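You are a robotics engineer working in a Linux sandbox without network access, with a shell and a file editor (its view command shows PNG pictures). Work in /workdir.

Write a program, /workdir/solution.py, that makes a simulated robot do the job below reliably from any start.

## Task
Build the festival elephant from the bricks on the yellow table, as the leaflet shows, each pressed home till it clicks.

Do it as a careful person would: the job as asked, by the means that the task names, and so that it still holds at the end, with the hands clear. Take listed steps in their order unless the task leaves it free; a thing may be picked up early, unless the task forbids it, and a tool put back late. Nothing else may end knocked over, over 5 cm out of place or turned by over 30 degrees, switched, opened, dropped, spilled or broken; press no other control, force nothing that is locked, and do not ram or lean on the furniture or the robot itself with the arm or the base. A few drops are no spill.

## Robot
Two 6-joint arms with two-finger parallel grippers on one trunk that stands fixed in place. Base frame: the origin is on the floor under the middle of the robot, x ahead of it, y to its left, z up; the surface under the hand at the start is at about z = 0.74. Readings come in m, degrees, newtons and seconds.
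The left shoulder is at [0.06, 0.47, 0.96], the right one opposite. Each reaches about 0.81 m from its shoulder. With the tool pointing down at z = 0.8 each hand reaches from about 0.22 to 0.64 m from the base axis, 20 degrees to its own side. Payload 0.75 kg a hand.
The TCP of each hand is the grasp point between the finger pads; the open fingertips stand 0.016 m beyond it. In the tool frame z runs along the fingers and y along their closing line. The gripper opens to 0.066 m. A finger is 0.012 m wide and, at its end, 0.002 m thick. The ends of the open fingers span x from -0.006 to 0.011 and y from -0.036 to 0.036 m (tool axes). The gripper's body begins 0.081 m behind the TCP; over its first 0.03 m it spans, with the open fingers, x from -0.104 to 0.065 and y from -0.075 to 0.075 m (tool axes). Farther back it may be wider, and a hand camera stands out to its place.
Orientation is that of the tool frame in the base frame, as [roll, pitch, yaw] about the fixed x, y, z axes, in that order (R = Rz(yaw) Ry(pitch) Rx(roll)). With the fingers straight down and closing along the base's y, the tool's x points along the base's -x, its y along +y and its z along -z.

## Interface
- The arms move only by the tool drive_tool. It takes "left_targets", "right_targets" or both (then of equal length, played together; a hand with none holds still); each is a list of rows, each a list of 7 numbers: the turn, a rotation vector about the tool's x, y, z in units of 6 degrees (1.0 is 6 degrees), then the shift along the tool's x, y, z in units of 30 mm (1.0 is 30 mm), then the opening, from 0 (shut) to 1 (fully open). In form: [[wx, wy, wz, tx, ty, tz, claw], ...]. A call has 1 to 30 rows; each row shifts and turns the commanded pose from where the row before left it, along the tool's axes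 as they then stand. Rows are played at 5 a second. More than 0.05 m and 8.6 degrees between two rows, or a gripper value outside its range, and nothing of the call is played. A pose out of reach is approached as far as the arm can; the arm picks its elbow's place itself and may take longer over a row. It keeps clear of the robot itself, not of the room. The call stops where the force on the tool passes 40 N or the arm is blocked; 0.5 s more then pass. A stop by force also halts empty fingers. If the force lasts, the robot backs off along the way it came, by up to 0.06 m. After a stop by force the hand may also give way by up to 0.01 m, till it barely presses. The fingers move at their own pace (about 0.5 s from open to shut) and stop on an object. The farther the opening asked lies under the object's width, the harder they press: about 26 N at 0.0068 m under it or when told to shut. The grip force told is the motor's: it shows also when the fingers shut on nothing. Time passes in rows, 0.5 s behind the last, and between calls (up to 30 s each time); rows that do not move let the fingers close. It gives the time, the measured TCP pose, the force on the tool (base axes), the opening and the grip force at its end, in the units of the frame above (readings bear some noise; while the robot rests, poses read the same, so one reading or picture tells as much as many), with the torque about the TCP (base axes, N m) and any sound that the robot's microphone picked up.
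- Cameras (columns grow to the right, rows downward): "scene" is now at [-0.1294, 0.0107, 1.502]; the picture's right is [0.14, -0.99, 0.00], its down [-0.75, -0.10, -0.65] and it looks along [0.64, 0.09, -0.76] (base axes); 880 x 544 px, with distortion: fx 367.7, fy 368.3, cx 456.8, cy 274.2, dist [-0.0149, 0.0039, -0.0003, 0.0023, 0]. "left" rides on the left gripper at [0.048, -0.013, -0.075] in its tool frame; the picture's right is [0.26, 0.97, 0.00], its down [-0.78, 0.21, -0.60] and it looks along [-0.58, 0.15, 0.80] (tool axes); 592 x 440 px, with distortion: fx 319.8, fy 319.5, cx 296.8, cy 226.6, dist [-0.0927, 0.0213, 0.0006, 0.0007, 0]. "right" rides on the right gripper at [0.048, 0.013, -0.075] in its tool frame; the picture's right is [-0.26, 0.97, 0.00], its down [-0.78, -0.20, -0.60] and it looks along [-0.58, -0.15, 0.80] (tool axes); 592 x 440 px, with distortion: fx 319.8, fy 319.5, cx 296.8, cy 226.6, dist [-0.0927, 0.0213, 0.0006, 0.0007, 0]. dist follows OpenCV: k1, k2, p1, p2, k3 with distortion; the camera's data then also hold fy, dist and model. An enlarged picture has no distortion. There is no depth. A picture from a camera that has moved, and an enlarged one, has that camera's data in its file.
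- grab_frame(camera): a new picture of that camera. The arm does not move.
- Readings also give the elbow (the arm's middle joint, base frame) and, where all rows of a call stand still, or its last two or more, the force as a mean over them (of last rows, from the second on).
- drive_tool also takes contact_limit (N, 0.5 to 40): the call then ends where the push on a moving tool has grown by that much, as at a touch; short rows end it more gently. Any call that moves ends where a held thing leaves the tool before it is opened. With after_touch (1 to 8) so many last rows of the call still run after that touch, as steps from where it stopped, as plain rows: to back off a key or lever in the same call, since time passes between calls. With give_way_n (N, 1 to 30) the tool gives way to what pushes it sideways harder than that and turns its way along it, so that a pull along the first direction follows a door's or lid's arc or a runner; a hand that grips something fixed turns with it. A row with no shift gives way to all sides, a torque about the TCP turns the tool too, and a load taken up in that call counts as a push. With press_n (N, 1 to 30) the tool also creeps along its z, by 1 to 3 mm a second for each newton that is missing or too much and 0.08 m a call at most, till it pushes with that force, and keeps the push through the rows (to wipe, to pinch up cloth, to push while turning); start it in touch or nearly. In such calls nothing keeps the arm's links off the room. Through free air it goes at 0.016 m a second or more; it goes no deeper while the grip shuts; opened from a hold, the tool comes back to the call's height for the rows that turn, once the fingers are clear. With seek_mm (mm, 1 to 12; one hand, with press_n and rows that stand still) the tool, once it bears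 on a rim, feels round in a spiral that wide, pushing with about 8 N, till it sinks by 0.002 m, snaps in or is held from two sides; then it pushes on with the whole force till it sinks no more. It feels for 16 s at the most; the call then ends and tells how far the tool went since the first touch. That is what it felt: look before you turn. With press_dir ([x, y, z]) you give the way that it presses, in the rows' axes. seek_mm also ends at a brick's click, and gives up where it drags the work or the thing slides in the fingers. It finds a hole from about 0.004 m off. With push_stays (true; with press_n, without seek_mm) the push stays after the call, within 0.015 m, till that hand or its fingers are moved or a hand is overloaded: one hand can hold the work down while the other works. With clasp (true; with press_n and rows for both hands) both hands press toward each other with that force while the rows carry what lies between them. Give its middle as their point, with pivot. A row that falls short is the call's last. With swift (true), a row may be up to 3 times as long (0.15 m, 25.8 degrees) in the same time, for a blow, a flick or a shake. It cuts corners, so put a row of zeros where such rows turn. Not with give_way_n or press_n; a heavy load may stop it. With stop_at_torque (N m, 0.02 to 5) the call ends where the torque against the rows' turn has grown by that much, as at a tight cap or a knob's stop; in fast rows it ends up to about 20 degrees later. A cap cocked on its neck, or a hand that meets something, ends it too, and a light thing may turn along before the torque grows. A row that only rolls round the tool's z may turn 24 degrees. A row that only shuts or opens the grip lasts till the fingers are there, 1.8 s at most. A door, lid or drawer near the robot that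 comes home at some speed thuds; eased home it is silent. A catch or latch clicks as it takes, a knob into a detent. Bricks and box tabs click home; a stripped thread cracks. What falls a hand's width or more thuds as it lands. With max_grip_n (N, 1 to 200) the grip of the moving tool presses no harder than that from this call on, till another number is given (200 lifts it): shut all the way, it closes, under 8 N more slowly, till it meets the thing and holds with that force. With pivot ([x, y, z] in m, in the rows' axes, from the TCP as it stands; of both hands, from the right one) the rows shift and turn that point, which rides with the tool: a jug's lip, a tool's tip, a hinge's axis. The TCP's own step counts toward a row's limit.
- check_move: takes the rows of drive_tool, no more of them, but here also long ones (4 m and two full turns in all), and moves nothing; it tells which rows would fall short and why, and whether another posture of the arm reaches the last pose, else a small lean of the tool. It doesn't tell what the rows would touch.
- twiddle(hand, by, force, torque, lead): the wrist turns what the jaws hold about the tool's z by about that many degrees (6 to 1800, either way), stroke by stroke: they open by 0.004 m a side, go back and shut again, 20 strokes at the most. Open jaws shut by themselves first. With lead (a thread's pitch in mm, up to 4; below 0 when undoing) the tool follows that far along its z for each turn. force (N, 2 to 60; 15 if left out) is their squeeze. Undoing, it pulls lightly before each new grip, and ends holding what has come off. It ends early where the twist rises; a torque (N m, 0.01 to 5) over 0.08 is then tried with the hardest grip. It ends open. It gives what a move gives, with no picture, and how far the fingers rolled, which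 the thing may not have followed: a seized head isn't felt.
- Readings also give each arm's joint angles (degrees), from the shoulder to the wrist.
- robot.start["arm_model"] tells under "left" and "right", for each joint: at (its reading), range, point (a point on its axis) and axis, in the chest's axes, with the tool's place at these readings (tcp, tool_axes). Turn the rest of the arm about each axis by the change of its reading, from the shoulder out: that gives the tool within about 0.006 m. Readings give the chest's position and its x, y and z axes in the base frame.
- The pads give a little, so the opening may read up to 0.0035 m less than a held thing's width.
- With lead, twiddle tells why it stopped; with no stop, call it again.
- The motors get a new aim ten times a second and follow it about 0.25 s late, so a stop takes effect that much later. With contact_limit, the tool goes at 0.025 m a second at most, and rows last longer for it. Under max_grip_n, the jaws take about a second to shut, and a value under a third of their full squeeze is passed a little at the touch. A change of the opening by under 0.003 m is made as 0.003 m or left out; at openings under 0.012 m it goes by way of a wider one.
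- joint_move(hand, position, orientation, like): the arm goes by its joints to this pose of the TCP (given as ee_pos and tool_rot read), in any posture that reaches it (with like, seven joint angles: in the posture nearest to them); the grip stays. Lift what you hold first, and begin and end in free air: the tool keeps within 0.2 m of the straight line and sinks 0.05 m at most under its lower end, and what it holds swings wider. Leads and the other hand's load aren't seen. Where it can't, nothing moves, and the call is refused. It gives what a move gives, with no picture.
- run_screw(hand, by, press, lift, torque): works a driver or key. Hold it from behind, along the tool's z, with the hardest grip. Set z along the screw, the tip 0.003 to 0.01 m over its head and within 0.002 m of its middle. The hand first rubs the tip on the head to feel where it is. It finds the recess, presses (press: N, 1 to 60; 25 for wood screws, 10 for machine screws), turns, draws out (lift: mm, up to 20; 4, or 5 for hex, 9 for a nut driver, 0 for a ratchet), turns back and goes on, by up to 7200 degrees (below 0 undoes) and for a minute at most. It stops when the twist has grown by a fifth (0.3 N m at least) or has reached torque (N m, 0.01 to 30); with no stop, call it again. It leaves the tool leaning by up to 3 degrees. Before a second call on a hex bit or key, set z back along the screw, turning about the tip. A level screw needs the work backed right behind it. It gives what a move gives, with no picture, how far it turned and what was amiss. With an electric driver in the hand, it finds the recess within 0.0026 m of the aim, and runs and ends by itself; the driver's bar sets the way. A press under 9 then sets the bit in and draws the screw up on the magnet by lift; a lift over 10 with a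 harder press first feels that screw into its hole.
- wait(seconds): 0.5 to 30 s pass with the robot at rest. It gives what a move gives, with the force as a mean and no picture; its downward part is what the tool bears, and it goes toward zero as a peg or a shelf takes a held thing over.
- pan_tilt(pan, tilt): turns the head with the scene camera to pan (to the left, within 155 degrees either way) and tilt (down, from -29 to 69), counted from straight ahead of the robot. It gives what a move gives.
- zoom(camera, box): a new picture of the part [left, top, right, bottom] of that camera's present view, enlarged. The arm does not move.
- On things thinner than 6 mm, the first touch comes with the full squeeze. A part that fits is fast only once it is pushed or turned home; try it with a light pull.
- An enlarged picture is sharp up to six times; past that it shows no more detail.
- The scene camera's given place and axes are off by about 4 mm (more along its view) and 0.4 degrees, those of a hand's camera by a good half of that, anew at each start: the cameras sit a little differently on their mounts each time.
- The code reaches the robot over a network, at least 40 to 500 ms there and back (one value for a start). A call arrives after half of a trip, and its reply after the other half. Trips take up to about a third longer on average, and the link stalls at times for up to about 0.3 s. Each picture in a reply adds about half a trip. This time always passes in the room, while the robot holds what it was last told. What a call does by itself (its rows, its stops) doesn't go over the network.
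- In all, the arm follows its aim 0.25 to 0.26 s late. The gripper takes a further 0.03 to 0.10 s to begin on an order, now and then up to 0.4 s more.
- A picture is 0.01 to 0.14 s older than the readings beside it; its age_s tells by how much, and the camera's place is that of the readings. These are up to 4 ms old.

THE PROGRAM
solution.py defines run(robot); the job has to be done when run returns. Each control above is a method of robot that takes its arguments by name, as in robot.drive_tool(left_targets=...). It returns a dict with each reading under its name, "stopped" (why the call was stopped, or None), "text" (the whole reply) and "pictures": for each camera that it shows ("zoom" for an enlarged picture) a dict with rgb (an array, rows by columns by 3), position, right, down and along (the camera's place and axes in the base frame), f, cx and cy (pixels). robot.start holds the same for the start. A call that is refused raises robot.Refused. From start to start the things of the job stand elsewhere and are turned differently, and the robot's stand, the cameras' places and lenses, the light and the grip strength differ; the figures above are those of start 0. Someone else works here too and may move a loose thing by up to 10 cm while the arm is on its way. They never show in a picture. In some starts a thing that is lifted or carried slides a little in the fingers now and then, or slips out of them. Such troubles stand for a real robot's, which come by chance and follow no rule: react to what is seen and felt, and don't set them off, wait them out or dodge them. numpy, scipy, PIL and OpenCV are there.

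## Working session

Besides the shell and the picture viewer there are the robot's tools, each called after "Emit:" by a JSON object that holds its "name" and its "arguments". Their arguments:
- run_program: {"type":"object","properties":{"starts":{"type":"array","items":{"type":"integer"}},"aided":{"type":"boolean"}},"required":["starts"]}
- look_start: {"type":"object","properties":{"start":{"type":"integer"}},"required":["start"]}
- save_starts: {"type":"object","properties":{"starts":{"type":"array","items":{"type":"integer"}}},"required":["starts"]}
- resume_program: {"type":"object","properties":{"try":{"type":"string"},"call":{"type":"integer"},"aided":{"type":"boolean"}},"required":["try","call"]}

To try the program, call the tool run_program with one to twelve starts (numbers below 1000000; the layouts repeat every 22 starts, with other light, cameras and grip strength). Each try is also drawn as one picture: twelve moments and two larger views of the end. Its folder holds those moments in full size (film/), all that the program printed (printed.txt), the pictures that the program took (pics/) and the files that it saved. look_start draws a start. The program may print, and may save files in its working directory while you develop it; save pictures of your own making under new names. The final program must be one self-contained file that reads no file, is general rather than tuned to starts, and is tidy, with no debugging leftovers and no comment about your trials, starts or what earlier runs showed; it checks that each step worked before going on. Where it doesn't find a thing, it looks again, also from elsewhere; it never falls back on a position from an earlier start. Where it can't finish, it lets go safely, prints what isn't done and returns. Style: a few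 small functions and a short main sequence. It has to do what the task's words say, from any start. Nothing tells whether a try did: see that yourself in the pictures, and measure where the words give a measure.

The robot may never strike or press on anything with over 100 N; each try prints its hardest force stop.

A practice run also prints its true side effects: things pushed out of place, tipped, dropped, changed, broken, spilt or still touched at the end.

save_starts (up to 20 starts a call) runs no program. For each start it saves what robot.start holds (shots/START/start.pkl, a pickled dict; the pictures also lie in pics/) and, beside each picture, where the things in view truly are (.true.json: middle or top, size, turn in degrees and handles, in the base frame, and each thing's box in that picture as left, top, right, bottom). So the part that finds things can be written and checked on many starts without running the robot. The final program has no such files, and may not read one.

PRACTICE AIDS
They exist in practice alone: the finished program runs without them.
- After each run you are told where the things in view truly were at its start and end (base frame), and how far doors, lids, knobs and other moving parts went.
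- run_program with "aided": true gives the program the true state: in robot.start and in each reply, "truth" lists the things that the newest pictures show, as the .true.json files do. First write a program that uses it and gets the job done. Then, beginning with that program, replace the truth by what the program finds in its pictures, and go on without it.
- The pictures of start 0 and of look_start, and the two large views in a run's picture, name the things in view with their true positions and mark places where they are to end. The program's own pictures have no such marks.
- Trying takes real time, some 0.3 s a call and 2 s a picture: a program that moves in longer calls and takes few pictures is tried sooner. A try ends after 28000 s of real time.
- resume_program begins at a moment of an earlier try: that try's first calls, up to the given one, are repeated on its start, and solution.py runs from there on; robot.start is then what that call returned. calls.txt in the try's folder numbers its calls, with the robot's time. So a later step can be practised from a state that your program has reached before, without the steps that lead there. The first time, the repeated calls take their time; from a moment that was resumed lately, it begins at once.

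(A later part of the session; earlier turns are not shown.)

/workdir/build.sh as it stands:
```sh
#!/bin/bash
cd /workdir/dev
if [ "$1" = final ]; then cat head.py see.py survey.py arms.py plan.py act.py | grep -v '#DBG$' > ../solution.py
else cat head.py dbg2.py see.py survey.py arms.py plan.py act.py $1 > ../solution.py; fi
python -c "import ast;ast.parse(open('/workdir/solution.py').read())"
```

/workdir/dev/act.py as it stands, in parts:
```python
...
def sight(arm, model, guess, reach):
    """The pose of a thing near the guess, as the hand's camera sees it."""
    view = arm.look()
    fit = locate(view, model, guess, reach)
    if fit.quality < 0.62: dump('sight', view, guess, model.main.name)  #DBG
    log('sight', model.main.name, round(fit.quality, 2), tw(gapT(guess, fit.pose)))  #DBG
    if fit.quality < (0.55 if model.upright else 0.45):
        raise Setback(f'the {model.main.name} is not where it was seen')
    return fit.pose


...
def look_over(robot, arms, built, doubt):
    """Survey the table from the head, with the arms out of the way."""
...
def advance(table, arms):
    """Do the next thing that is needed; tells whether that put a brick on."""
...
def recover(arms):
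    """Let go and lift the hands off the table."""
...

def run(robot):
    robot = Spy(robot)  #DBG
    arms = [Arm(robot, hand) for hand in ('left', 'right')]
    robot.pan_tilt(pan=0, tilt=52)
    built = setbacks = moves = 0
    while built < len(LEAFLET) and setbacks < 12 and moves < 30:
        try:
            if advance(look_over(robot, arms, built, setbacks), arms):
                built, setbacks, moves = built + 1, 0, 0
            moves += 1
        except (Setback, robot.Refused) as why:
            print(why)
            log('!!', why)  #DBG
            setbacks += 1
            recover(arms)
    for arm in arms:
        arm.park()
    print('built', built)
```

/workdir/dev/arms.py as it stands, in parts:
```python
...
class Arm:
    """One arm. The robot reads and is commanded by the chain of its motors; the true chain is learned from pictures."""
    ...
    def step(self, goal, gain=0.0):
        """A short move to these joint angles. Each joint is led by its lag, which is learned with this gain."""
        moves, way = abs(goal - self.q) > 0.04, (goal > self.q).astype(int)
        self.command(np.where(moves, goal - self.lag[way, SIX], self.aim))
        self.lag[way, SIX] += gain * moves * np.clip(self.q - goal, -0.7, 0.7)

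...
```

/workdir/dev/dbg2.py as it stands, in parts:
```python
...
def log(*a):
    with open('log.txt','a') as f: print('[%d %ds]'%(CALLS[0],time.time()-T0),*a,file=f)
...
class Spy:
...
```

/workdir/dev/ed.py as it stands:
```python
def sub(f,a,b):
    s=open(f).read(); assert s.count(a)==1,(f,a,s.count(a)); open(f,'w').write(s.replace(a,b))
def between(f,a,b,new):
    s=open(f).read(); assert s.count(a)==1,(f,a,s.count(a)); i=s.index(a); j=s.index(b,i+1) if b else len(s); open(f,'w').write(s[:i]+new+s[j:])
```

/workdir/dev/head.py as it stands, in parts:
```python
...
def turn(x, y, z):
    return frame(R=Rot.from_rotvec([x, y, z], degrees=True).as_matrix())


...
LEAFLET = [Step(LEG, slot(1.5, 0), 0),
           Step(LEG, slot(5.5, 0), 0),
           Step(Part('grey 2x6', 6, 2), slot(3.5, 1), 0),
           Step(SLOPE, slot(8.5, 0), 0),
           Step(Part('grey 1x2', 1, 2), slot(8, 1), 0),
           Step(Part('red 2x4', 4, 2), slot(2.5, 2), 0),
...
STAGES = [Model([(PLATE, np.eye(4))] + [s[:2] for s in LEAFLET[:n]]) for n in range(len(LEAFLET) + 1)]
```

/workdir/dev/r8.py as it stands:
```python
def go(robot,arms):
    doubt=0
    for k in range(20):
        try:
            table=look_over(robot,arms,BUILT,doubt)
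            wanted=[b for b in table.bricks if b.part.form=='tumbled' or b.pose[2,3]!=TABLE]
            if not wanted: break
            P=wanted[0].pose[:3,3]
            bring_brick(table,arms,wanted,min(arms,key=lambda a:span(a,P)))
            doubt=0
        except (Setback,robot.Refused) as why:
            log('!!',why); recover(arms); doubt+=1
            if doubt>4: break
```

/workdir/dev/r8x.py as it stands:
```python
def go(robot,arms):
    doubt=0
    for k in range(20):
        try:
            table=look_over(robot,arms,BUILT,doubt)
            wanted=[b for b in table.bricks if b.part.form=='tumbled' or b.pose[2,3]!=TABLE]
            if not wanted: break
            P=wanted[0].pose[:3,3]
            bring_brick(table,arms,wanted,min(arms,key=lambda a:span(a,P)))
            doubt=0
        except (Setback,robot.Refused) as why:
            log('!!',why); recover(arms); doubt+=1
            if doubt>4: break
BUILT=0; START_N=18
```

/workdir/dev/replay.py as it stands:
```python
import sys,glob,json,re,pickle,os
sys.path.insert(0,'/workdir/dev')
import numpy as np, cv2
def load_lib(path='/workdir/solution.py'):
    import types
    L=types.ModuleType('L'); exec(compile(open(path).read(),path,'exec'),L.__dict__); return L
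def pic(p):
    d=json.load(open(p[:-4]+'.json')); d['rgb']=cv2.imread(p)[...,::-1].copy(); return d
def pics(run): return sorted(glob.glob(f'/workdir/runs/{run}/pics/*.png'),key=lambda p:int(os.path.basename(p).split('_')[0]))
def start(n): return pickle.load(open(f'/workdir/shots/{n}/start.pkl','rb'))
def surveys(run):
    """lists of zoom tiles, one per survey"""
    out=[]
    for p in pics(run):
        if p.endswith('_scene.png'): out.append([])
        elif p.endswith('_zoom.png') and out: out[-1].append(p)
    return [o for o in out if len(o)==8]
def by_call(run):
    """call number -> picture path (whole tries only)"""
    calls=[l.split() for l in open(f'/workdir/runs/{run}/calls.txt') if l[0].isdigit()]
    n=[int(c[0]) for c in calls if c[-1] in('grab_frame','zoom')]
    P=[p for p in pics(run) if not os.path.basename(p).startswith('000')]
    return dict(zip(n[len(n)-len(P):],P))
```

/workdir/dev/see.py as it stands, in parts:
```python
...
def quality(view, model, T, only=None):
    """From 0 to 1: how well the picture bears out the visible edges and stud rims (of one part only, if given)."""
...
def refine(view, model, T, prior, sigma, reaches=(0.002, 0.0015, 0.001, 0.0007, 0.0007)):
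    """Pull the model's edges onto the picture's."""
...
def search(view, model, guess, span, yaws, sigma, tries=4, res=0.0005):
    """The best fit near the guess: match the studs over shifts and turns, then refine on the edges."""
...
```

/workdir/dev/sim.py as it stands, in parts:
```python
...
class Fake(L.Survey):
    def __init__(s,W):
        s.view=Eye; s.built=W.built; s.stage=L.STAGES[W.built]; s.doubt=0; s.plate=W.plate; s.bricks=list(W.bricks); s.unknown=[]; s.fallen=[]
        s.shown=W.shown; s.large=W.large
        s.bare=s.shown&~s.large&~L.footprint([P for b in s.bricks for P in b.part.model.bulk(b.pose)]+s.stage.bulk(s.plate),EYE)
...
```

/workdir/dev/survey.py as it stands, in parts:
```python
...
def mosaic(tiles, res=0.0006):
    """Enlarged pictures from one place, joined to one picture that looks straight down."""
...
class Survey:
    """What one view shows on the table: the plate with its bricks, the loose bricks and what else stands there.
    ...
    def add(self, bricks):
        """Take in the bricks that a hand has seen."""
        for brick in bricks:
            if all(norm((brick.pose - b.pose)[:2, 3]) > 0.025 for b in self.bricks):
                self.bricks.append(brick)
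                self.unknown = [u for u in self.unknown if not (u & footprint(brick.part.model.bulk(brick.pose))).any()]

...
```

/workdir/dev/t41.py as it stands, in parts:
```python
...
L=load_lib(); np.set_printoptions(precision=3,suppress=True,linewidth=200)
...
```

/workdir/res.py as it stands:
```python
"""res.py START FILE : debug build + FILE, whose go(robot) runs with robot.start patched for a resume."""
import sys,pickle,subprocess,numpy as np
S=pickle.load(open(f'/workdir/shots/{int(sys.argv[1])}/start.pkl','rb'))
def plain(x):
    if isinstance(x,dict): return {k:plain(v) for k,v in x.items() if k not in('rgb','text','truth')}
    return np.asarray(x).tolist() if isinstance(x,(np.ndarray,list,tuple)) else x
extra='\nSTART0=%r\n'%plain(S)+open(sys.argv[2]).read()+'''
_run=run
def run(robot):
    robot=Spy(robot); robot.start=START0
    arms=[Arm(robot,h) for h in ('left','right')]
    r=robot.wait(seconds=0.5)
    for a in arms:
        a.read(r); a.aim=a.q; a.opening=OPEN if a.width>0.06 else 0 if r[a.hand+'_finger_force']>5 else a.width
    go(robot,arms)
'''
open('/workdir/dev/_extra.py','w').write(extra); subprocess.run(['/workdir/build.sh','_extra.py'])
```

```bash
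cd /workdir; grep -v "bias\|gripped\| off " runs/034_start18/log.txt | sed 's/array//g; s/\(SURVEY.\{40\}\).*unknown/\1 unknown/' | cut -c1-170 | head -120
```

```text
[10 67s] SURVEY 0 plate q 0.93 [0.484 0.053] 11 [('tumb unknown []
[10 68s] RELAY tumbled red 2x4 [ 0.478 -0.301] roll 89 right t30 [ 0.453 -0.289]
[12 83s] sight red 2x4 0.8 (-1.6 5.5 -1.1 | -0.0 -0.0 -1.8)
[14 85s] sight red 2x4 0.92 (-0.4 -0.2 -2.2 | 0.0 0.0 -0.2)
[16 87s] sight red 2x4 0.93 (-0.7 -0.5 -0.1 | 0.0 -0.0 -0.1)
[20 95s] laid (0.6 -1.6 -0.4 | 0.4 0.0 0.0) [-5.  -1.6  8.7]
[35 169s] SURVEY 0 plate q 0.93 [0.484 0.053] 11 [('tumb unknown []
[35 170s] RELAY tumbled red 2x4 [ 0.461 -0.293] roll 84 right t38 [ 0.445 -0.268]
[37 186s] sight red 2x4 0.6 (-3.3 2.8 -0.2 | 0.0 0.0 -1.2)
[39 188s] sight red 2x4 0.51 (-0.6 -0.5 -0.2 | 0.0 -0.0 -1.9)
[41 189s] sight red 2x4 0.43 (-0.3 -0.8 -0.1 | 0.1 0.0 2.0)
[41 189s] !! the red 2x4 is not where it was seen
[55 262s] SURVEY 0 plate q 0.93 [0.484 0.053] 11 [('tumb unknown []
[55 263s] RELAY tumbled red 2x4 [ 0.461 -0.293] roll 84 right t38 [ 0.444 -0.268]
[57 278s] sight red 2x4 0.65 (-1.5 1.0 -0.3 | 0.1 -0.0 -0.1)
[59 279s] sight red 2x4 0.53 (-0.3 -0.6 -0.9 | 0.1 -0.0 0.3)
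[61 281s] sight red 2x4 0.47 (-0.7 -0.4 0.5 | 0.1 0.1 -0.2)
[65 289s] laid (1.1 -1.4 0.7 | 0.3 0.0 -0.5) [-2.2 -1.3  4.1]
[80 349s] SURVEY 0 plate q 0.93 [0.484 0.053] 11 [('tumb unknown []
[80 350s] RELAY tumbled grey 2x2 [0.434 0.297] roll 84 left t38 [0.411 0.276]
[82 365s] sight grey 2x2 0.54 (10.6 -2.1 -0.3 | -0.0 0.0 4.5)
[84 367s] sight grey 2x2 0.5 (0.3 0.9 -0.4 | -0.0 -0.0 0.7)
[86 368s] sight grey 2x2 0.46 (-0.4 1.0 -0.9 | -0.1 0.0 0.5)
[91 380s] laid (-1.2 3.5 -0.4 | -0.4 -0.6 0.3) [-3.4  1.7  9. ]
[106 419s] SURVEY 0 plate q 0.93 [0.484 0.053] 11 [('tumb unknown []
[106 420s] RELAY tumbled grey slope [ 0.312 -0.036] roll 89 right t38 [ 0.324 -0.017]
[108 434s] sight grey slope 0.81 (1.1 -9.9 -0.1 | -0.0 -0.0 -1.0)
[110 436s] sight grey slope 0.85 (-0.6 -0.8 -0.2 | 0.0 0.0 -0.1)
[112 438s] sight grey slope 0.85 (-0.6 -0.2 -0.0 | 0.0 0.0 -0.0)
[117 448s] laid (-1.3 -2.3 0.1 | 0.2 -0.4 -0.1) [-3.9 -3.8  7.7]
[132 471s] SURVEY 0 plate q 0.93 [0.484 0.053] 11 [('tumb unknown []
[132 472s] RELAY tumbled orange round [0.323 0.067] roll 84 left t38 [0.339 0.054]
[134 479s] sight orange round 0.49 (-4.9 -0.8 -0.1 | -0.0 0.0 -1.3)
[136 480s] sight orange round 0.41 (1.0 0.1 -0.3 | -0.0 0.0 -3.1)
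[136 480s] !! the orange round is not where it was seen
[150 503s] SURVEY 0 plate q 0.93 [0.484 0.053] 11 [('tumb unknown []
[150 504s] RELAY tumbled orange round [0.323 0.066] roll 89 left t-48 [0.29  0.038]
[153 512s] sight orange round 0.66 (-9.1 1.2 -0.2 | -0.0 0.0 -3.4)
[155 515s] sight orange round 0.34 (-8.1 -7.2 0.1 | 0.0 0.0 -8.9)
[155 515s] !! the orange round is not where it was seen
[169 538s] SURVEY 0 plate q 0.93 [0.484 0.053] 11 [('tumb unknown []
[169 538s] RELAY tumbled orange round [0.323 0.067] roll 84 left t38 [0.34  0.054]
[171 546s] sight orange round 0.49 (1.3 -1.1 -0.1 | -0.0 0.0 -0.3)
[173 547s] sight orange round 0.41 (1.8 -0.6 -0.4 | -0.0 0.0 -1.9)
[173 547s] !! the orange round is not where it was seen
[187 571s] SURVEY 0 plate q 0.93 [0.484 0.053] 11 [('tumb unknown []
[187 571s] RELAY tumbled orange round [0.323 0.067] roll 84 left t38 [0.34  0.054]
[189 578s] sight orange round 0.49 (1.0 -1.5 -0.6 | -0.0 0.0 0.2)
[191 580s] sight orange round 0.43 (1.2 0.2 -0.3 | -0.0 0.0 -1.7)
[191 580s] !! the orange round is not where it was seen
[205 602s] SURVEY 0 plate q 0.93 [0.484 0.053] 11 [('tumb unknown []
[205 603s] RELAY tumbled orange round [0.323 0.067] roll 84 left t38 [0.34  0.054]
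[207 610s] sight orange round 0.49 (0.4 -1.1 -0.5 | -0.0 0.0 -0.2)
[209 612s] sight orange round 0.4 (1.4 0.2 -0.1 | -0.0 -0.0 -0.7)
[209 612s] !! the orange round is not where it was seen
```

```bash
cd /workdir/dev; sed -i 's/(0.55 if model.upright else 0.45)/(0.55 if model.upright else 0.35)/' act.py; (cat r8.py; echo "BUILT=0") > r8x.py; cd ..; python res.py 4 dev/r8x.py
```

```text
(no output)
```

Emit:
{"name": "resume_program", "arguments": {"try": "031_start4", "call": 377}}

```text
refused: call: 1 to 376 in that try
```

```bash
cd /workdir; head -1 runs/035_start4/log.txt | sed 's/array//g'; grep -v "bias\|gripped\| off " runs/035_start4/log.txt | sed 's/array//g; s/\(SURVEY.\{40\}\).*unknown/\1 unknown/' | cut -c1-170 | head -120
```

```text
head: cannot open 'runs/035_start4/log.txt' for reading: No such file or directory
grep: runs/035_start4/log.txt: No such file or directory
```

Emit:
{"name": "resume_program", "arguments": {"try": "031_start4", "call": 376}}

```text
start 4: the program ran to its end; ended at 696 s after 158 calls; force stops 0; side effects: none; picture: runs/035_start4/film.png
truly, at the start (base frame, m): green base plate middle [0.39, 0.274, 0.745], turned -79.0 degrees; grey two-by-two brick middle [0.592, 0.406, 0.752], turned -24.0 degrees; grey two-by-two brick middle [0.643, -0.058, 0.752], turned -68.0 degrees; grey two-by-six brick middle [0.609, 0.106, 0.752], turned 8.0 degrees; grey two-by-two sloped brick middle [0.513, 0.185, 0.752], turned 12.0 degrees; grey one-by-two brick middle [0.319, 0.417, 0.752], turned 169.0 degrees; red two-by-four brick middle [0.513, -0.08, 0.752], turned -154.0 degrees; grey two-by-four brick middle [0.427, 0.012, 0.752], turned -82.0 degrees; pink two-by-four brick middle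 [0.487, 0.125, 0.752], turned 9.0 degrees; grey two-by-two sloped brick middle [0.553, 0.326, 0.752], turned 110.0 degrees; blue two-by-two brick middle [0.542, 0.254, 0.752], turned -47.0 degrees; orange round brick middle [0.212, -0.001, 0.752], turned -170.0 degrees
truly, at the end (base frame, m): green base plate middle [0.39, 0.274, 0.745], turned -79.0 degrees; grey two-by-two brick middle [0.552, 0.47, 0.752], turned -18.0 degrees; grey two-by-two brick middle [0.643, -0.058, 0.752], turned -68.0 degrees; grey two-by-six brick middle [0.609, 0.106, 0.752], turned 8.0 degrees; grey two-by-two sloped brick middle [0.513, 0.185, 0.752], turned 12.0 degrees; grey one-by-two brick middle [0.362, 0.44, 0.752], turned -11.0 degrees; red two-by-four brick middle [0.436, -0.118, 0.752], turned -76.0 degrees; grey two-by-four brick middle [0.427, 0.012, 0.752], turned -82.0 degrees; pink two-by-four brick middle [0.372, 0.093, 0.752], turned -47.0 degrees; grey two-by-two sloped brick middle [0.486, 0.403, 0.752], turned 111.0 degrees; blue two-by-two brick middle [0.503, 0.303, 0.752], turned -48.0 degrees; orange round brick middle [0.212, -0.001, 0.752], turned -170.0 degrees
```

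```bash
cd /workdir; d=$(ls -d runs/*_start4 | tail -1); head -1 $d/log.txt | sed 's/array//g'; grep -v "bias\|gripped\| off " $d/log.txt | sed 's/array//g; s/\(SURVEY.\{40\}\).*unknown/\1 unknown/' | cut -c1-170 | head -120
```

```text
[10 364s] SURVEY 0 plate q 0.93 [0.393 0.274] 10 [('tumbled red 2x4', ([-1.,  0.,  0.]), '(435.4 -144.9 740.0 | 0.0 0.0 131.2)'), ('tumbled pink 2x4', ([ 0., -1.,  0.]), '(397.1 91.2 740.0 | 0.0 0.0 179.9)'), ('tumbled grey slope', ([-1.,  0.,  0.]), '(509.4 389.3 740.0 | 0.0 0.0 -69.3)'), ('tumbled grey 1x2', ([ 0., -0., -1.]), '(400.0 423.4 740.0 | 0.0 0.0 78.6)')] unknown []
[10 364s] SURVEY 0 plate q 0.93 [0.393 0.274] 10 [('tumb unknown []
[10 365s] RELAY tumbled red 2x4 [ 0.435 -0.145] roll 84 right t38 [ 0.435 -0.093]
[12 379s] sight red 2x4 0.74 (-8.5 1.7 -0.1 | 0.0 -0.1 2.8)
[14 381s] sight red 2x4 0.54 (0.2 0.0 0.4 | -0.0 -0.1 -0.3)
[17 383s] sight red 2x4 0.58 (0.1 0.1 0.3 | -0.0 -0.1 0.5)
[20 385s] sight red 2x4 0.57 (0.1 -0.0 0.1 | 0.0 -0.1 -0.2)
[23 387s] sight red 2x4 0.6 (0.3 0.1 0.1 | -0.0 -0.1 -0.5)
[26 389s] sight red 2x4 0.54 (-0.2 -0.2 -0.2 | -0.0 -0.1 0.2)
[29 392s] sight red 2x4 0.59 (0.1 0.1 0.1 | -0.0 -0.1 -0.2)
[34 401s] laid (1.9 -0.4 1.9 | 0.1 -0.1 -0.1) [-1.7 -1.9  1.8]
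[49 463s] SURVEY 0 plate q 0.93 [0.393 0.274] 10 [('tumb unknown []
[49 464s] RELAY tumbled grey 1x2 [0.4   0.423] roll 84 left t38 [0.376 0.408]
[52 477s] sight grey 1x2 0.81 (2.3 -1.7 -0.2 | -0.0 -0.0 2.4)
[54 479s] sight grey 1x2 0.82 (-0.8 0.8 -0.4 | -0.0 -0.0 0.6)
[56 481s] sight grey 1x2 0.79 (-0.3 0.3 -0.3 | -0.0 -0.0 -0.0)
[61 491s] laid (-0.3 2.1 -2.4 | -0.6 0.0 0.7) [-5.8  1.8 15.7]
[76 554s] SURVEY 0 plate q 0.93 [0.393 0.274] 10 [('tumb unknown []
[76 555s] RELAY tumbled grey 1x2 [0.381 0.423] roll 80 left t30 [0.361 0.428]
[78 567s] sight grey 1x2 0.52 (-5.3 2.5 -0.5 | 0.0 0.0 0.4)
[80 569s] sight grey 1x2 0.5 (-0.0 0.5 -0.4 | 0.0 0.0 0.7)
[82 571s] sight grey 1x2 0.58 (-0.1 1.0 -1.4 | 0.0 0.0 -1.2)
[85 573s] sight grey 1x2 0.57 (0.3 -0.3 -0.4 | 0.0 0.0 0.4)
[89 580s] laid (1.1 1.3 -0.6 | -0.4 0.1 0.2) [-2.9  1.3 11.5]
[104 623s] SURVEY 0 plate q 0.93 [0.393 0.274] 10 [('tumb unknown []
[104 624s] RELAY tumbled grey slope [0.509 0.389] roll 84 left t38 [0.496 0.389]
[106 636s] sight grey slope 0.7 (2.1 0.2 -0.3 | -0.0 -0.0 -0.4)
[108 638s] sight grey slope 0.58 (0.0 0.0 0.0 | 0.0 0.0 0.0)
[110 639s] sight grey slope 0.61 (-0.6 -0.1 -0.7 | -0.0 -0.0 0.9)
[113 641s] sight grey slope 0.56 (0.0 0.0 0.0 | 0.0 0.0 0.0)
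[118 650s] laid (0.8 2.5 0.7 | -0.5 -0.2 0.0) [-2.3 -0.2  4.3]
[133 671s] SURVEY 0 plate q 0.93 [0.393 0.274] 10 [('tumb unknown []
[133 671s] RELAY tumbled pink 2x4 [0.397 0.091] roll 50 left t0 [0.403 0.124]
[135 677s] sight pink 2x4 0.76 (-2.3 -1.1 -0.4 | -0.0 0.0 -0.7)
[137 679s] sight pink 2x4 0.84 (-0.2 0.2 -0.3 | -0.0 0.0 0.3)
[139 681s] sight pink 2x4 0.76 (0.3 0.8 -0.5 | 0.1 0.0 0.2)
[143 686s] laid (-0.7 -2.5 1.1 | 0.3 -0.1 0.1) [-1.7  2.4  2.7]
[158 701s] SURVEY 0 plate q 0.93 [0.393 0.274] 10 [] unknown []
```

```bash
cd /workdir/dev; python - <<'EOF'
from ed import *
between('act.py',"def run(robot):",None,'''def build(robot, arms):
    """Work on till all bricks are on or nothing helps any more; returns how many are on."""
    built = setbacks = moves = 0
    while built < len(LEAFLET) and setbacks < 14 and moves < 30:
        try:
            if advance(look_over(robot, arms, built, setbacks), arms):
                built, setbacks, moves = built + 1, 0, 0
            moves += 1
        except Exception as why:
            print(f'Looking again: {why}')
            log('!!', why, '' if isinstance(why, (Setback, robot.Refused)) else __import__('traceback').format_exc())  #DBG
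            setbacks += 1
            recover(arms)
    return built


def report(robot, arms, built):
    """Take the hands away, compare the work with the leaflet and print what isn't done."""
    faults = [f'the {step.part.name} is not on' for step in LEAFLET[built:]]
    try:
        table = look_over(robot, arms, built, 0)
        log('FINAL', [round(float(quality(table.view, table.stage, table.plate, k)), 2) for k in range(built + 1)])  #DBG
        if quality(table.view, table.stage, table.plate) < 0.6:
            faults.append('the model does not look as the leaflet shows')
    except (Setback, robot.Refused) as why:
        faults.append(f'the last check, as {why}')
    print('Not done: ' + '; '.join(faults) if faults else 'The elephant is built.')


def run(robot):
    robot = Spy(robot)  #DBG
    arms = [Arm(robot, hand) for hand in ('left', 'right')]
    robot.pan_tilt(pan=0, tilt=52)
    report(robot, arms, build(robot, arms))
''')
EOF
cd ..; ./build.sh; cd dev; cat > t47.py <<'EOF'
from t41 import *
run=sys.argv[1]
built=[int(re.search(r'SURVEY (\d+)',l)[1]) for l in open(f'/workdir/runs/{run}/log.txt') if 'SURVEY' in l]
seen=set(); out=[]
for b,tiles in zip(built,surveys(run)):
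    if b in seen or b==0 or b>5: continue
    seen.add(b); v=L.mosaic([pic(p) for p in tiles]); t=L.Survey(v,b); st=L.STAGES[b]
    f=L.refine(v,st,t.plate@L.turn(0,0,180),t.plate@L.turn(0,0,180),L.ON_TABLE)
    print(run,b,'%.2f flipped %.2f'%(t.plate_quality,f.quality),'last brick %.2f / %.2f'%(L.quality(v,st,t.plate,b),L.quality(v,st,f.pose,b)),len(t.bricks),len(t.unknown),flush=True)
EOF
export OMP_NUM_THREADS=1 OPENBLAS_NUM_THREADS=1; (python t47.py 029_start11; python t47.py 029_start4) > /tmp/a0 & (python t47.py 029_start3; python t47.py 025_start18) > /tmp/a1; wait; cat /tmp/a0 /tmp/a1
```

```text
029_start11 1 0.90 flipped 0.72 last brick 0.73 / 0.20 9 0
029_start11 2 0.90 flipped 0.71 last brick 0.68 / 0.43 8 0
029_start11 3 0.86 flipped 0.66 last brick 0.58 / 0.51 7 0
029_start11 4 0.86 flipped 0.61 last brick 0.62 / 0.11 6 0
029_start11 5 0.85 flipped 0.64 last brick 0.66 / 0.59 5 0
029_start4 1 0.93 flipped 0.75 last brick 0.88 / -0.01 9 0
029_start4 2 0.92 flipped 0.64 last brick 0.87 / 0.10 8 0
029_start4 3 0.86 flipped 0.66 last brick 0.79 / 0.46 7 0
029_start4 4 0.86 flipped 0.62 last brick 0.79 / 0.21 6 0
029_start3 1 0.92 flipped 0.13 last brick 0.16 / 0.04 10 0
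029_start3 2 0.92 flipped 0.21 last brick 0.14 / 0.39 9 0
029_start3 3 0.88 flipped 0.13 last brick -0.01 / -0.03 8 0
029_start3 4 0.87 flipped 0.10 last brick 0.16 / 0.03 7 0
029_start3 5 0.86 flipped 0.09 last brick 0.16 / -0.04 6 0
025_start18 1 0.92 flipped 0.37 last brick 0.40 / 0.05 10 0
025_start18 2 0.91 flipped 0.53 last brick 0.40 / 0.15 9 0
025_start18 3 0.86 flipped 0.67 last brick 0.47 / 0.55 8 0
025_start18 4 0.85 flipped 0.62 last brick 0.51 / 0.13 7 0
025_start18 5 0.85 flipped 0.68 last brick 0.57 / 0.63 6 0
```

```bash
cd /workdir/dev; sed -i 's/s.unknown=\[\]; s.fallen=\[\]/s.unknown=[]; s.head=None/' sim.py; export OMP_NUM_THREADS=1 OPENBLAS_NUM_THREADS=1; timeout 570 python sim.py 0 1 2 3 4 5 6 7 8 9 > /tmp/a0 & timeout 570 python sim.py 10 11 12 13 14 15 16 17 18 19 > /tmp/a1; wait; cat /tmp/a0 /tmp/a1 | cut -c1-200
```

```text
0 OK 21 5s PLATE18
1 OK 16 2s 
2 OK 22 3s 
3 OK 23 6s PLATE22 HOOK-40 TUG0 TUG-40
4 OK 17 2s TUG-40
5 OK 21 5s PLATE21
6 OK 22 4s PLATE15 TUG-40
7 OK 22 7s PLATE22 TUG-40 TUG-25 TUG-25
8 OK 20 5s PLATE17 TUG-40
9 OK 19 3s PLATE22
10 OK 25 7s PLATE13 TUG-40 TUG-40 TUG-40
11 OK 21 5s PLATE15 HOOK-40
12 OK 17 4s PLATE9 HOOK-40 TUG-40
13 OK 22 6s PLATE12 TUG-40
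14 OK 21 7s PLATE8 TUG-40 TUG-40 TUG-25
15 OK 20 3s PLATE9 TUG-40
16 OK 23 5s PLATE14 HOOK-40
17 OK 18 3s 
18 OK 23 6s PLATE17 TUG-50 TUG-40 TUG-40
19 OK 23 7s PLATE20 TUG0 TUG-40
```

```bash
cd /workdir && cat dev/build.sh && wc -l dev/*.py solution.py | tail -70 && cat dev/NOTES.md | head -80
```

```text
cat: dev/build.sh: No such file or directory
```

```bash
cd /workdir/dev && cat act.py
```

```text
# ---------------------------------------------------------------- handling

HOVER = 0.0068  # of a brick's underside over its seat, just clear of the studs


def sight(arm, model, guess, reach):
    """The pose of a thing near the guess, as the hand's camera sees it."""
    view = arm.look()
    fit = locate(view, model, guess, reach)
    if fit.quality < 0.62: dump('sight', view, guess, model.main.name)  #DBG
    log('sight', model.main.name, round(fit.quality, 2), tw(gapT(guess, fit.pose)))  #DBG
    if fit.quality < (0.55 if model.upright else 0.35):
        raise Setback(f'the {model.main.name} is not where it was seen')
    return fit.pose


def view_from(table, arm, model, pose, T):
    """Bring the empty hand down from above to about the pose T, and find the thing that the survey saw at this pose."""
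    T, safe = arm.chain.within(T @ turn(0, max(0, -15 - tilt_of(T)), 0), 0.565), table.summit(0.06)
    arm.command(arm.chain.joints(raised(T, max(0.0, safe - T[2, 3]))))
    if T[2, 3] < safe - 0.003:
        arm.glide(T)
    return arm.calibrate(sight(arm, model, pose, 0.035), pose)


class Load:
    """A brick that is picked up, and how it sits in the fingers."""

    def __init__(self, table, brick, grasp):
        self.table, self.arm, self.part, self.grasp = table, grasp.arm, brick.part, grasp
        arm, hold, model = grasp.arm, grasp.hold, brick.part.model
        B = view_from(table, arm, model, brick.pose, backed(brick.pose @ hold, 0.07))
        arm.opening = grasp.width + SPARE
        arm.glide(backed(B @ hold, 0.032))
        B = arm.calibrate(sight(arm, model, B, 0.02), brick.pose)
        for k in range(5):
            off = twist(inv(B @ hold) @ arm.pose)[3:]
            log('off', tw(inv(B @ hold) @ arm.pose))  #DBG
            if (abs(off + (0, 0, 0.0002)) < (0.0025, 0.0025, 0.0018)).all():
                break
            if k:
                arm.approach(B @ hold, -0.006 * (B @ hold)[:3, 2], 0.6)
            else:
                if abs(off[1]) > 0.004:
                    arm.move(backed(B @ hold, 0.028))
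                arm.move(backed(B @ hold, 0.0012))
            B = sight(arm, model, B, 0.02)
        arm.grip(0)
        if abs(arm.width - grasp.width + 0.001) > 0.004:
            raise Setback(f'the fingers missed the {self.part.name}')
        self.held, self.origin = inv(arm.pose) @ B, brick.pose
        log('gripped', arm.width, tw(gapT(brick.pose, B)))  #DBG

    def find(self, view):
        """Measure the brick in the fingers, where it may have slid."""
        if not self.holds():
            raise Setback(f'the {self.part.name} slipped out')
        guess, model = self.arm.pose @ self.held, self.part.model
        fit = track(view, model, guess, 0.004, NEAR)
        if fit.quality < 0.66:
            tips = self.arm.pose @ flat(0, 0, 0.012)
            slid = [tips @ turn(0, a, 0) @ flat(0, 0, z) @ inv(tips) @ guess for a in range(-24, 25, 8) for z in (0, 0.004)]
            fit = best([fit] + [track(view, model, T, 0.01, 2 * NEAR, 1, 0.001) for T in slid])
        self.q = fit.quality  #DBG
        if fit.quality < 0.5:
            dump('held', view, guess, self.part.name)  #DBG
            raise Setback(f'the {self.part.name} cannot be made out in the fingers')
        self.held = inv(self.arm.pose) @ fit.pose
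        view.blockers.append(hull(carry(fit.pose, self.part.envelope * 1.06)))

    def holds(self):
        return self.arm.opening == 0 and self.arm.width > self.grasp.width - 0.006

    def carry_over(self, B):
        """Bring the brick to this pose, as low as what lies on the way allows."""
        T = B @ inv(self.held)
        track = np.array([self.arm.chain.forward(q)[:2, 3] for q in self.arm.path(self.arm.q, self.arm.chain.joints(T))])
        passes = norm(track - self.table.plate[:2, 3], axis=1).min() < 0.2
        hang = max(P[2, 3] - carry(P @ self.held, self.part.envelope)[:, 2].min() for P in (T, self.arm.pose))
        self.arm.cross(T, (self.table.summit(0.02) if passes else TABLE + 0.044) + hang)

    def lay(self, place):
        arm = self.arm
        self.carry_over(raised(place, 0.025))
        if self.part.model.upright:
            self.find(arm.look())
        T = place @ inv(self.held)
        arm.move(raised(T, 0.006))
        arm.move(raised(T, -0.003))
        log('laid', tw(inv(T) @ arm.pose), arm.force)  #DBG
        self.release()

    def release(self):
        """Open just a little at first, so that the fingertips can't jam between studs beside the brick."""
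        self.arm.grip(self.grasp.width + 0.002)
        self.arm.move(backed(self.arm.pose, 0.008))
        self.arm.opening = self.grasp.width + SPARE
        self.arm.glide(backed(self.arm.pose, 0.035))
        self.arm.grip(OPEN)


class Fitting:
    """Sets a held brick on its seat and presses it in."""

    def __init__(self, load, step, seat):
        self.load, self.arm, self.seat, self.aside = load, load.arm, seat, step.away * 0.007
        self.stage, self.plate, self.quality, self.clicks = load.table.stage, load.table.plate, 1.0, load.arm.clicks

    def tool(self, lift, aside=0.0, shift=(0, 0)):
        return self.plate @ flat(aside + shift[0], shift[1], lift) @ self.seat @ inv(self.load.held)

    def look(self, *guesses):
        """Measure the brick and the plate in one picture: how far the brick is off sideways, and how high."""
        view = self.arm.look()
        self.load.find(view)
        fit = best(track(view, self.stage, T, 0.005, LOOSE) for T in (self.plate, *guesses))
        if fit.quality < self.quality - 0.04:
            fit = best([fit, locate(view, self.stage, self.plate, 0.025)])
        shift, angle = apart(fit.pose @ self.seat, self.plate @ self.seat)
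        if fit.quality < 0.56 or (shift > 0.009 or angle > 3) and not guesses:
            log('plate', round(fit.quality, 2), tw(gapT(self.plate, fit.pose)))  #DBG
            dump('plate', view, self.plate, self.load.table.built)  #DBG
            raise Setback('the plate is not where it was seen')
        log('first', tw(gapT(self.plate @ self.seat, fit.pose @ self.seat))) if self.quality == 1 else 0  #DBG
        self.quality, self.plate = fit
        studs = self.load.part.studs * (1, 1, 0)
        self.off = carry(inv(self.plate) @ self.arm.pose @ self.load.held, studs) - carry(self.seat, studs)
        log('  q %.2f %.2f' % (self.load.q, fit.quality), tw(inv(self.plate @ self.seat) @ self.arm.pose @ self.load.held), 'H', tw(self.load.grasp.hold @ self.load.held), 'F', self.arm.force)  #DBG
        return norm(self.off[:, :2], axis=1).max(), self.off[:, 2].mean()

    def line_up(self, shift):
        """Hover right over the studs; tells whether that was reached."""
        for k in range(6):
            back = self.plate[:3, 0] * self.aside + (0, 0, 0.008)
            self.arm.approach(self.tool(HOVER, 0, shift), back, 0.9 if k == 0 else 0.6)
            self.look()
            miss = norm(self.off[:, :2] - shift, axis=1).max()
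            if miss < 0.0005 + 0.00008 * k and self.off[:, 2].min() > 0.0048 and self.off[:, 2].mean() < 0.0085:
                return True
        return False

    def press(self):
        """Lower the brick and push. If it is seen to stand on the studs, lift it off again and tell so."""
        self.arm.move(raised(self.arm.pose, min(0, 0.002 - self.off[:, 2].mean())))
        log('lowered')  #DBG
        height = HOVER
        with suppress(Setback):
            for force in self.arm.push():
                if height > 0.003:
                    miss, height = self.look()
                if height > 0.0037 and (force > 10 or miss > 0.0008):
                    self.arm.move(raised(self.arm.pose, 0.01))
                    return False
        return True

    def clicked(self):
        return self.arm.clicks > self.clicks

    def pull(self):
        """A click may go unheard, so try with a light pull: a brick that is fast takes the plate along."""
        down = self.arm.pose
        self.arm.move(raised(down, 0.008))
        fast = self.look(self.arm.pose @ inv(down) @ self.plate)[1] < 0.002
        log('PULL', fast, (self.arm.pose - down)[2, 3])  #DBG
        if fast:
            self.arm.move(down)
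        return fast

    def run(self):
        """Tells whether the brick is fast. If not, it sits on its seat, but the grip could not press it home."""
        if apart(self.load.origin, self.plate @ self.seat)[0] > 0.008 or self.look()[1] > 0.0037:
            self.load.carry_over(raised(self.plate @ self.seat, 0.05))
            self.look()
            self.arm.move(self.tool(0.017, self.aside))
            self.look()
        pulled = False
        for k in range(10):
            if apart(self.load.grasp.hold @ self.load.held, np.eye(4))[1] > 12 or self.load.held[2, 3] > 0.031:
                raise Setback(f'the {self.load.part.name} has slid too far in the fingers')
            shift = 0.0005 * (k > 1) * np.array([np.cos(2.4 * k), np.sin(2.4 * k)])
            if (self.off[:, 2].mean() <= 0.0037 or self.line_up(shift)) and self.press():
                if self.clicked() or pulled:
                    return self.clicked()
                if self.pull():
                    return True
                pulled = True
        raise Setback(f'the {self.load.part.name} does not go on its studs')


def thumb(arm, part, B):
    """Press with the fingertips on the studs of a brick that sits on its seat; tells whether it clicked."""
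    clicks, (x, _, z) = arm.clicks, part.studs.mean(0)
    log('THUMB', part.name)  #DBG
    arm.grip(0.014)
    for dx in (0, 0.016, -0.016) if part.half[0] > 0.02 else (0, 0):
        if arm.clicks == clicks:
            T = frame(carry(B, np.array([x + dx, 0, z + 0.018])), arm.pose[:3, :3])
            arm.glide(raised(T, 0.015))
            arm.move(T)
            with suppress(Setback):
                list(arm.push())
            arm.move(raised(T, 0.02))
    arm.grip(OPEN)
    return arm.clicks > clicks


def put_on(table, step, brick, grasp, seat):
    load = Load(table, brick, grasp)
    fitting = Fitting(load, step, seat)
    try:
        fast = fitting.run()
    except Setback:
        fast = fitting.clicked()
        if not fast:
            if load.holds():
                load.lay(load.origin)
            raise
    load.release()
    if not fast and not thumb(load.arm, step.part, fitting.plate @ seat):
        raise Setback(f'the {step.part.name} does not click')


def inspect(table, arm):
    """Look at the whole plate with the empty hand. Returns a loose brick that lies on it, or None."""
    options = [frame((*table.plate[:2, 3], max(table.summit(0.06), 0.84))) @ turn(0, 0, bearing(table.plate[:, 0]) + yaw)
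               @ DOWN @ flat(0.05, 0, 0) for yaw in (0, 180)]
    T = min(options, key=lambda T: abs(arm.chain.joints(T)[5]))
    plate = view_from(table, arm, table.stage, table.plate, T)
    if apart(plate, table.plate)[0] > 0.008:
        raise Setback('the plate has moved')
    stray = table.missing() and find_stray(arm.look(), table.stage, plate, table.missing())
    return stray and Brick(stray.part, table.plate @ inv(plate) @ stray.pose)


def draw(table, model, pose, tug):
    """Set the fingertips on a thing, or round it, and draw it along the table."""
    arm, hold = tug.arm, tug.hold
    pose = view_from(table, arm, model, pose, raised(backed(pose @ hold, 0.06), 0.025))
    T, arm.opening = pose @ hold, tug.opening
    arm.glide(raised(T, 0.035))
    arm.move(raised(T, 0.008))
    arm.move(T)
    log('set', tw(gapT(T, arm.pose)), arm.force)  #DBG
    arm.look() if EXTRA else 0  #DBG
    if tug.shut:
        arm.grip(0)
        log('shut', arm.width)  #DBG
        arm.look() if EXTRA else 0  #DBG
    arm.glide(*[frame(tug.shift * t) @ T for t in np.linspace(0, 1, int(norm(tug.shift) / 0.03) + 2)[1:]])
    log('slid', tw(gapT(frame(tug.shift) @ T, arm.pose)), arm.force)  #DBG
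    arm.look() if EXTRA else 0  #DBG
    arm.grip(tug.opening)
    arm.glide(raised(arm.pose, 0.05))
    arm.grip(OPEN)


# ---------------------------------------------------------------- the job

def relay(table, brick, arms, builder, merit, avoid=False):
    """Lay the brick on a place of merit; tells whether a way was found."""
    way = relay_way(table, brick, arms, builder, merit, avoid)
    if way:
        log('RELAY', brick.part.name, brick.pose[:2, 3], 'roll %d' % apart(way[0].roll, np.eye(4))[1], way[0].arm.hand, 't%d' % round(tilt_of(way[0].hold)), way[1][:2, 3])  #DBG
        Load(table, brick, way[0]).lay(way[1])
    return bool(way)


def loosen(table, brick, arms, builder, avoid=False, depth=2):
    """Draw a brick that can't be lifted to a better place, or clear the way for that; tells whether a way was found."""
    way = not grasps(table, brick, arms, TILTS, SHIFTS) and tug_way(table, brick, arms)
    if not way:
        return False
    tug, lane = way
    if blocking := in_the_way(table, lane, brick):
        if depth and clear_away(table, blocking, arms, builder, lane | avoid, depth - 1):
            return True
        if not table.doubt:  # else the neighbours are nudged aside
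            return False
    log('TUG', brick.part.name, brick.pose[:2, 3], tug.arm.hand, 't%d' % round(tilt_of(tug.hold)), 'yaw %d' % bearing(tug.hold[:, 0]), tug.shut, tug.shift[:2])  #DBG
    draw(table, brick.part.model, brick.pose, tug)
    return True


def clear_away(table, bricks, arms, builder, lane, depth=2):
    """One move that gets one of these bricks out of the lane; tells whether a way was found."""
    bricks = sorted(bricks, key=lambda b: min(span(arm, b.pose[:3, 3]) for arm in arms))

    def merit(P):
        return 0.3 * (abs(span(builder, P) - 0.39) > 0.14)

    return (any(relay(table, b, arms, builder, merit, grown(lane, 0.015)) for b in bricks)
            or any(loosen(table, b, arms, builder, lane, depth) for b in bricks))


def bring_plate(table, arms):
    """One move that gets the plate to a place that is handy for one arm."""
    for arm, shift, lane in plate_ways(table, arms)[:30]:
        hold, blocking = plate_touch(table, arm, shift), in_the_way(table, lane)
        if hold is not None and not blocking:
            log('PLATE', arm.hand, table.plate[:2, 3], 't%d' % round(tilt_of(hold)), shift[:2])  #DBG
            return draw(table, table.stage, table.plate, Tug(arm, hold, OPEN, False, shift))
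        if hold is not None and clear_away(table, blocking, arms, arm, lane):
            return
    raise Setback('the plate cannot be brought within reach')


def bring_brick(table, arms, wanted, builder):
    """One move that gets one of these bricks nearer to being taken by the builder."""
    wanted = sorted(wanted, key=lambda b: span(builder, b.pose[:3, 3]))
    shared = np.maximum(*(span(arm, GRID) for arm in arms)) < 0.62

    def merit(P):
        return np.where(abs(span(builder, P) - 0.41) < 0.135, 0, np.inf)

    if not (any(relay(table, b, arms, builder, merit) for b in wanted)
            or any(loosen(table, b, arms, builder) for b in wanted)
            or clear_away(table, in_the_way(table, shared, wanted[0]), arms, builder, shared)):
        raise Setback(f'no way is found to take the {wanted[0].part.name}')


def look_over(robot, arms, built, doubt):
    """Survey the table from the head, with the arms out of the way."""
    for arm in arms:
        arm.park()
    table = Survey(overview(robot), built, doubt)
    log('SURVEY', built, 'plate q %.2f' % table.plate_quality, None if table.plate is None else table.plate[:2, 3], len(table.bricks), [(b.part.name, b.part.rest[:3, 2].round(), tw(b.pose)) for b in table.bricks if b.part.form == 'tumbled' or b.pose[2, 3] != TABLE], 'unknown', [GRID[u].mean(0)[:2] for u in table.unknown])  #DBG
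    if table.plate is None:
        raise Setback('the plate is not to be seen')
    return table


def look_for(table, arms, part):
    """The bricks to deal with next: fallen ones, else those of this part.

    Where the head shows none, the hands look behind the platform and the model."""
    for (x, y, yaw), arm in product(((0.33, 0.08, 0), (0.33, 0.36, 0), (0.5, 0.2, 45), (0.33, 0.55, 0)), arms):
        if part not in table.missing() or not table.doubt and any(b.part is part for b in table.bricks):
            break
        for each in arms:
            each.park()
        side, (dx, dy) = np.sign(arm.chain.shoulder[1]), RANDOM.uniform(-0.03, 0.03, 2) * min(table.doubt, 1)
        arm.command(arm.chain.joints(flat(x + dx, side * y + dy, 0.93, side * (95 + yaw)) @ DOWN))
        table.add(Survey(arm.look(), table.built, head=table).bricks)
        log('SWEEP', arm.hand, [(b.part.name, b.pose[:3, 3]) for b in table.bricks if b.part.upright is part])  #DBG
        arm.park()
    fallen = [b for b in table.bricks if b.part.form == 'tumbled' or table.over_plate(b.pose[:3, 3]) or b.pose[2, 2] < 0.99]
    if found := fallen or [b for b in table.bricks if b.part is part]:
        return found
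    raise Setback(f'the {part.name} is not to be seen')


def advance(table, arms):
    """Do the next thing that is needed; tells whether that put a brick on."""
    step = LEAFLET[table.built]
    seat = (table.plate @ step.slot)[:3, 3]
    builder, other = sorted(arms, key=lambda arm: span(arm, seat))
    suits = handy(table.plate[:3, 3], builder, other, 0.04)
    if not (suits or table.built and 0.28 < span(builder, seat) < 0.55 and seat[0] > 0.27):
        bring_plate(table, arms)
        return False
    stray = (step.part in table.missing() or direct_way(table, step, table.bricks, builder)) and inspect(table, builder)
    log('STRAY', stray.part.name, tw(inv(table.plate @ step.slot) @ stray.pose)) if stray else 0  #DBG
    wanted = [stray] if stray else look_for(table, arms, step.part)
    if way := direct_way(table, step, wanted, builder):
        log('PUT', table.built, step.part.name, way[1].arm.hand, way[0].pose[:2, 3])  #DBG
        put_on(table, step, *way)
    else:
        bring_brick(table, arms, wanted, builder)
    return bool(way)


def recover(arms):
    """Let go and lift the hands off the table."""
    for arm in arms:
        with suppress(Setback, arm.robot.Refused):
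            if arm.pose[2, 3] < 0.95:
                arm.grip(arm.width + 0.008)
                arm.glide(raised(arm.pose, 0.06))
                arm.grip(OPEN)


def build(robot, arms):
    """Work on till all bricks are on or nothing helps any more; returns how many are on."""
    built = setbacks = moves = 0
    while built < len(LEAFLET) and setbacks < 14 and moves < 30:
        try:
            if advance(look_over(robot, arms, built, setbacks), arms):
                built, setbacks, moves = built + 1, 0, 0
            moves += 1
        except Exception as why:
            print(f'Looking again: {why}')
            log('!!', why, '' if isinstance(why, (Setback, robot.Refused)) else __import__('traceback').format_exc())  #DBG
            setbacks += 1
            recover(arms)
    return built


def report(robot, arms, built):
    """Take the hands away, compare the work with the leaflet and print what isn't done."""
    faults = [f'the {step.part.name} is not on' for step in LEAFLET[built:]]
    try:
        table = look_over(robot, arms, built, 0)
        log('FINAL', [round(float(quality(table.view, table.stage, table.plate, k)), 2) for k in range(built + 1)])  #DBG
        if quality(table.view, table.stage, table.plate) < 0.6:
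            faults.append('the model does not look as the leaflet shows')
    except (Setback, robot.Refused) as why:
        faults.append(f'the last check, as {why}')
    print('Not done: ' + '; '.join(faults) if faults else 'The elephant is built.')


def run(robot):
    robot = Spy(robot)  #DBG
    arms = [Arm(robot, hand) for hand in ('left', 'right')]
    robot.pan_tilt(pan=0, tilt=52)
    report(robot, arms, build(robot, arms))
```

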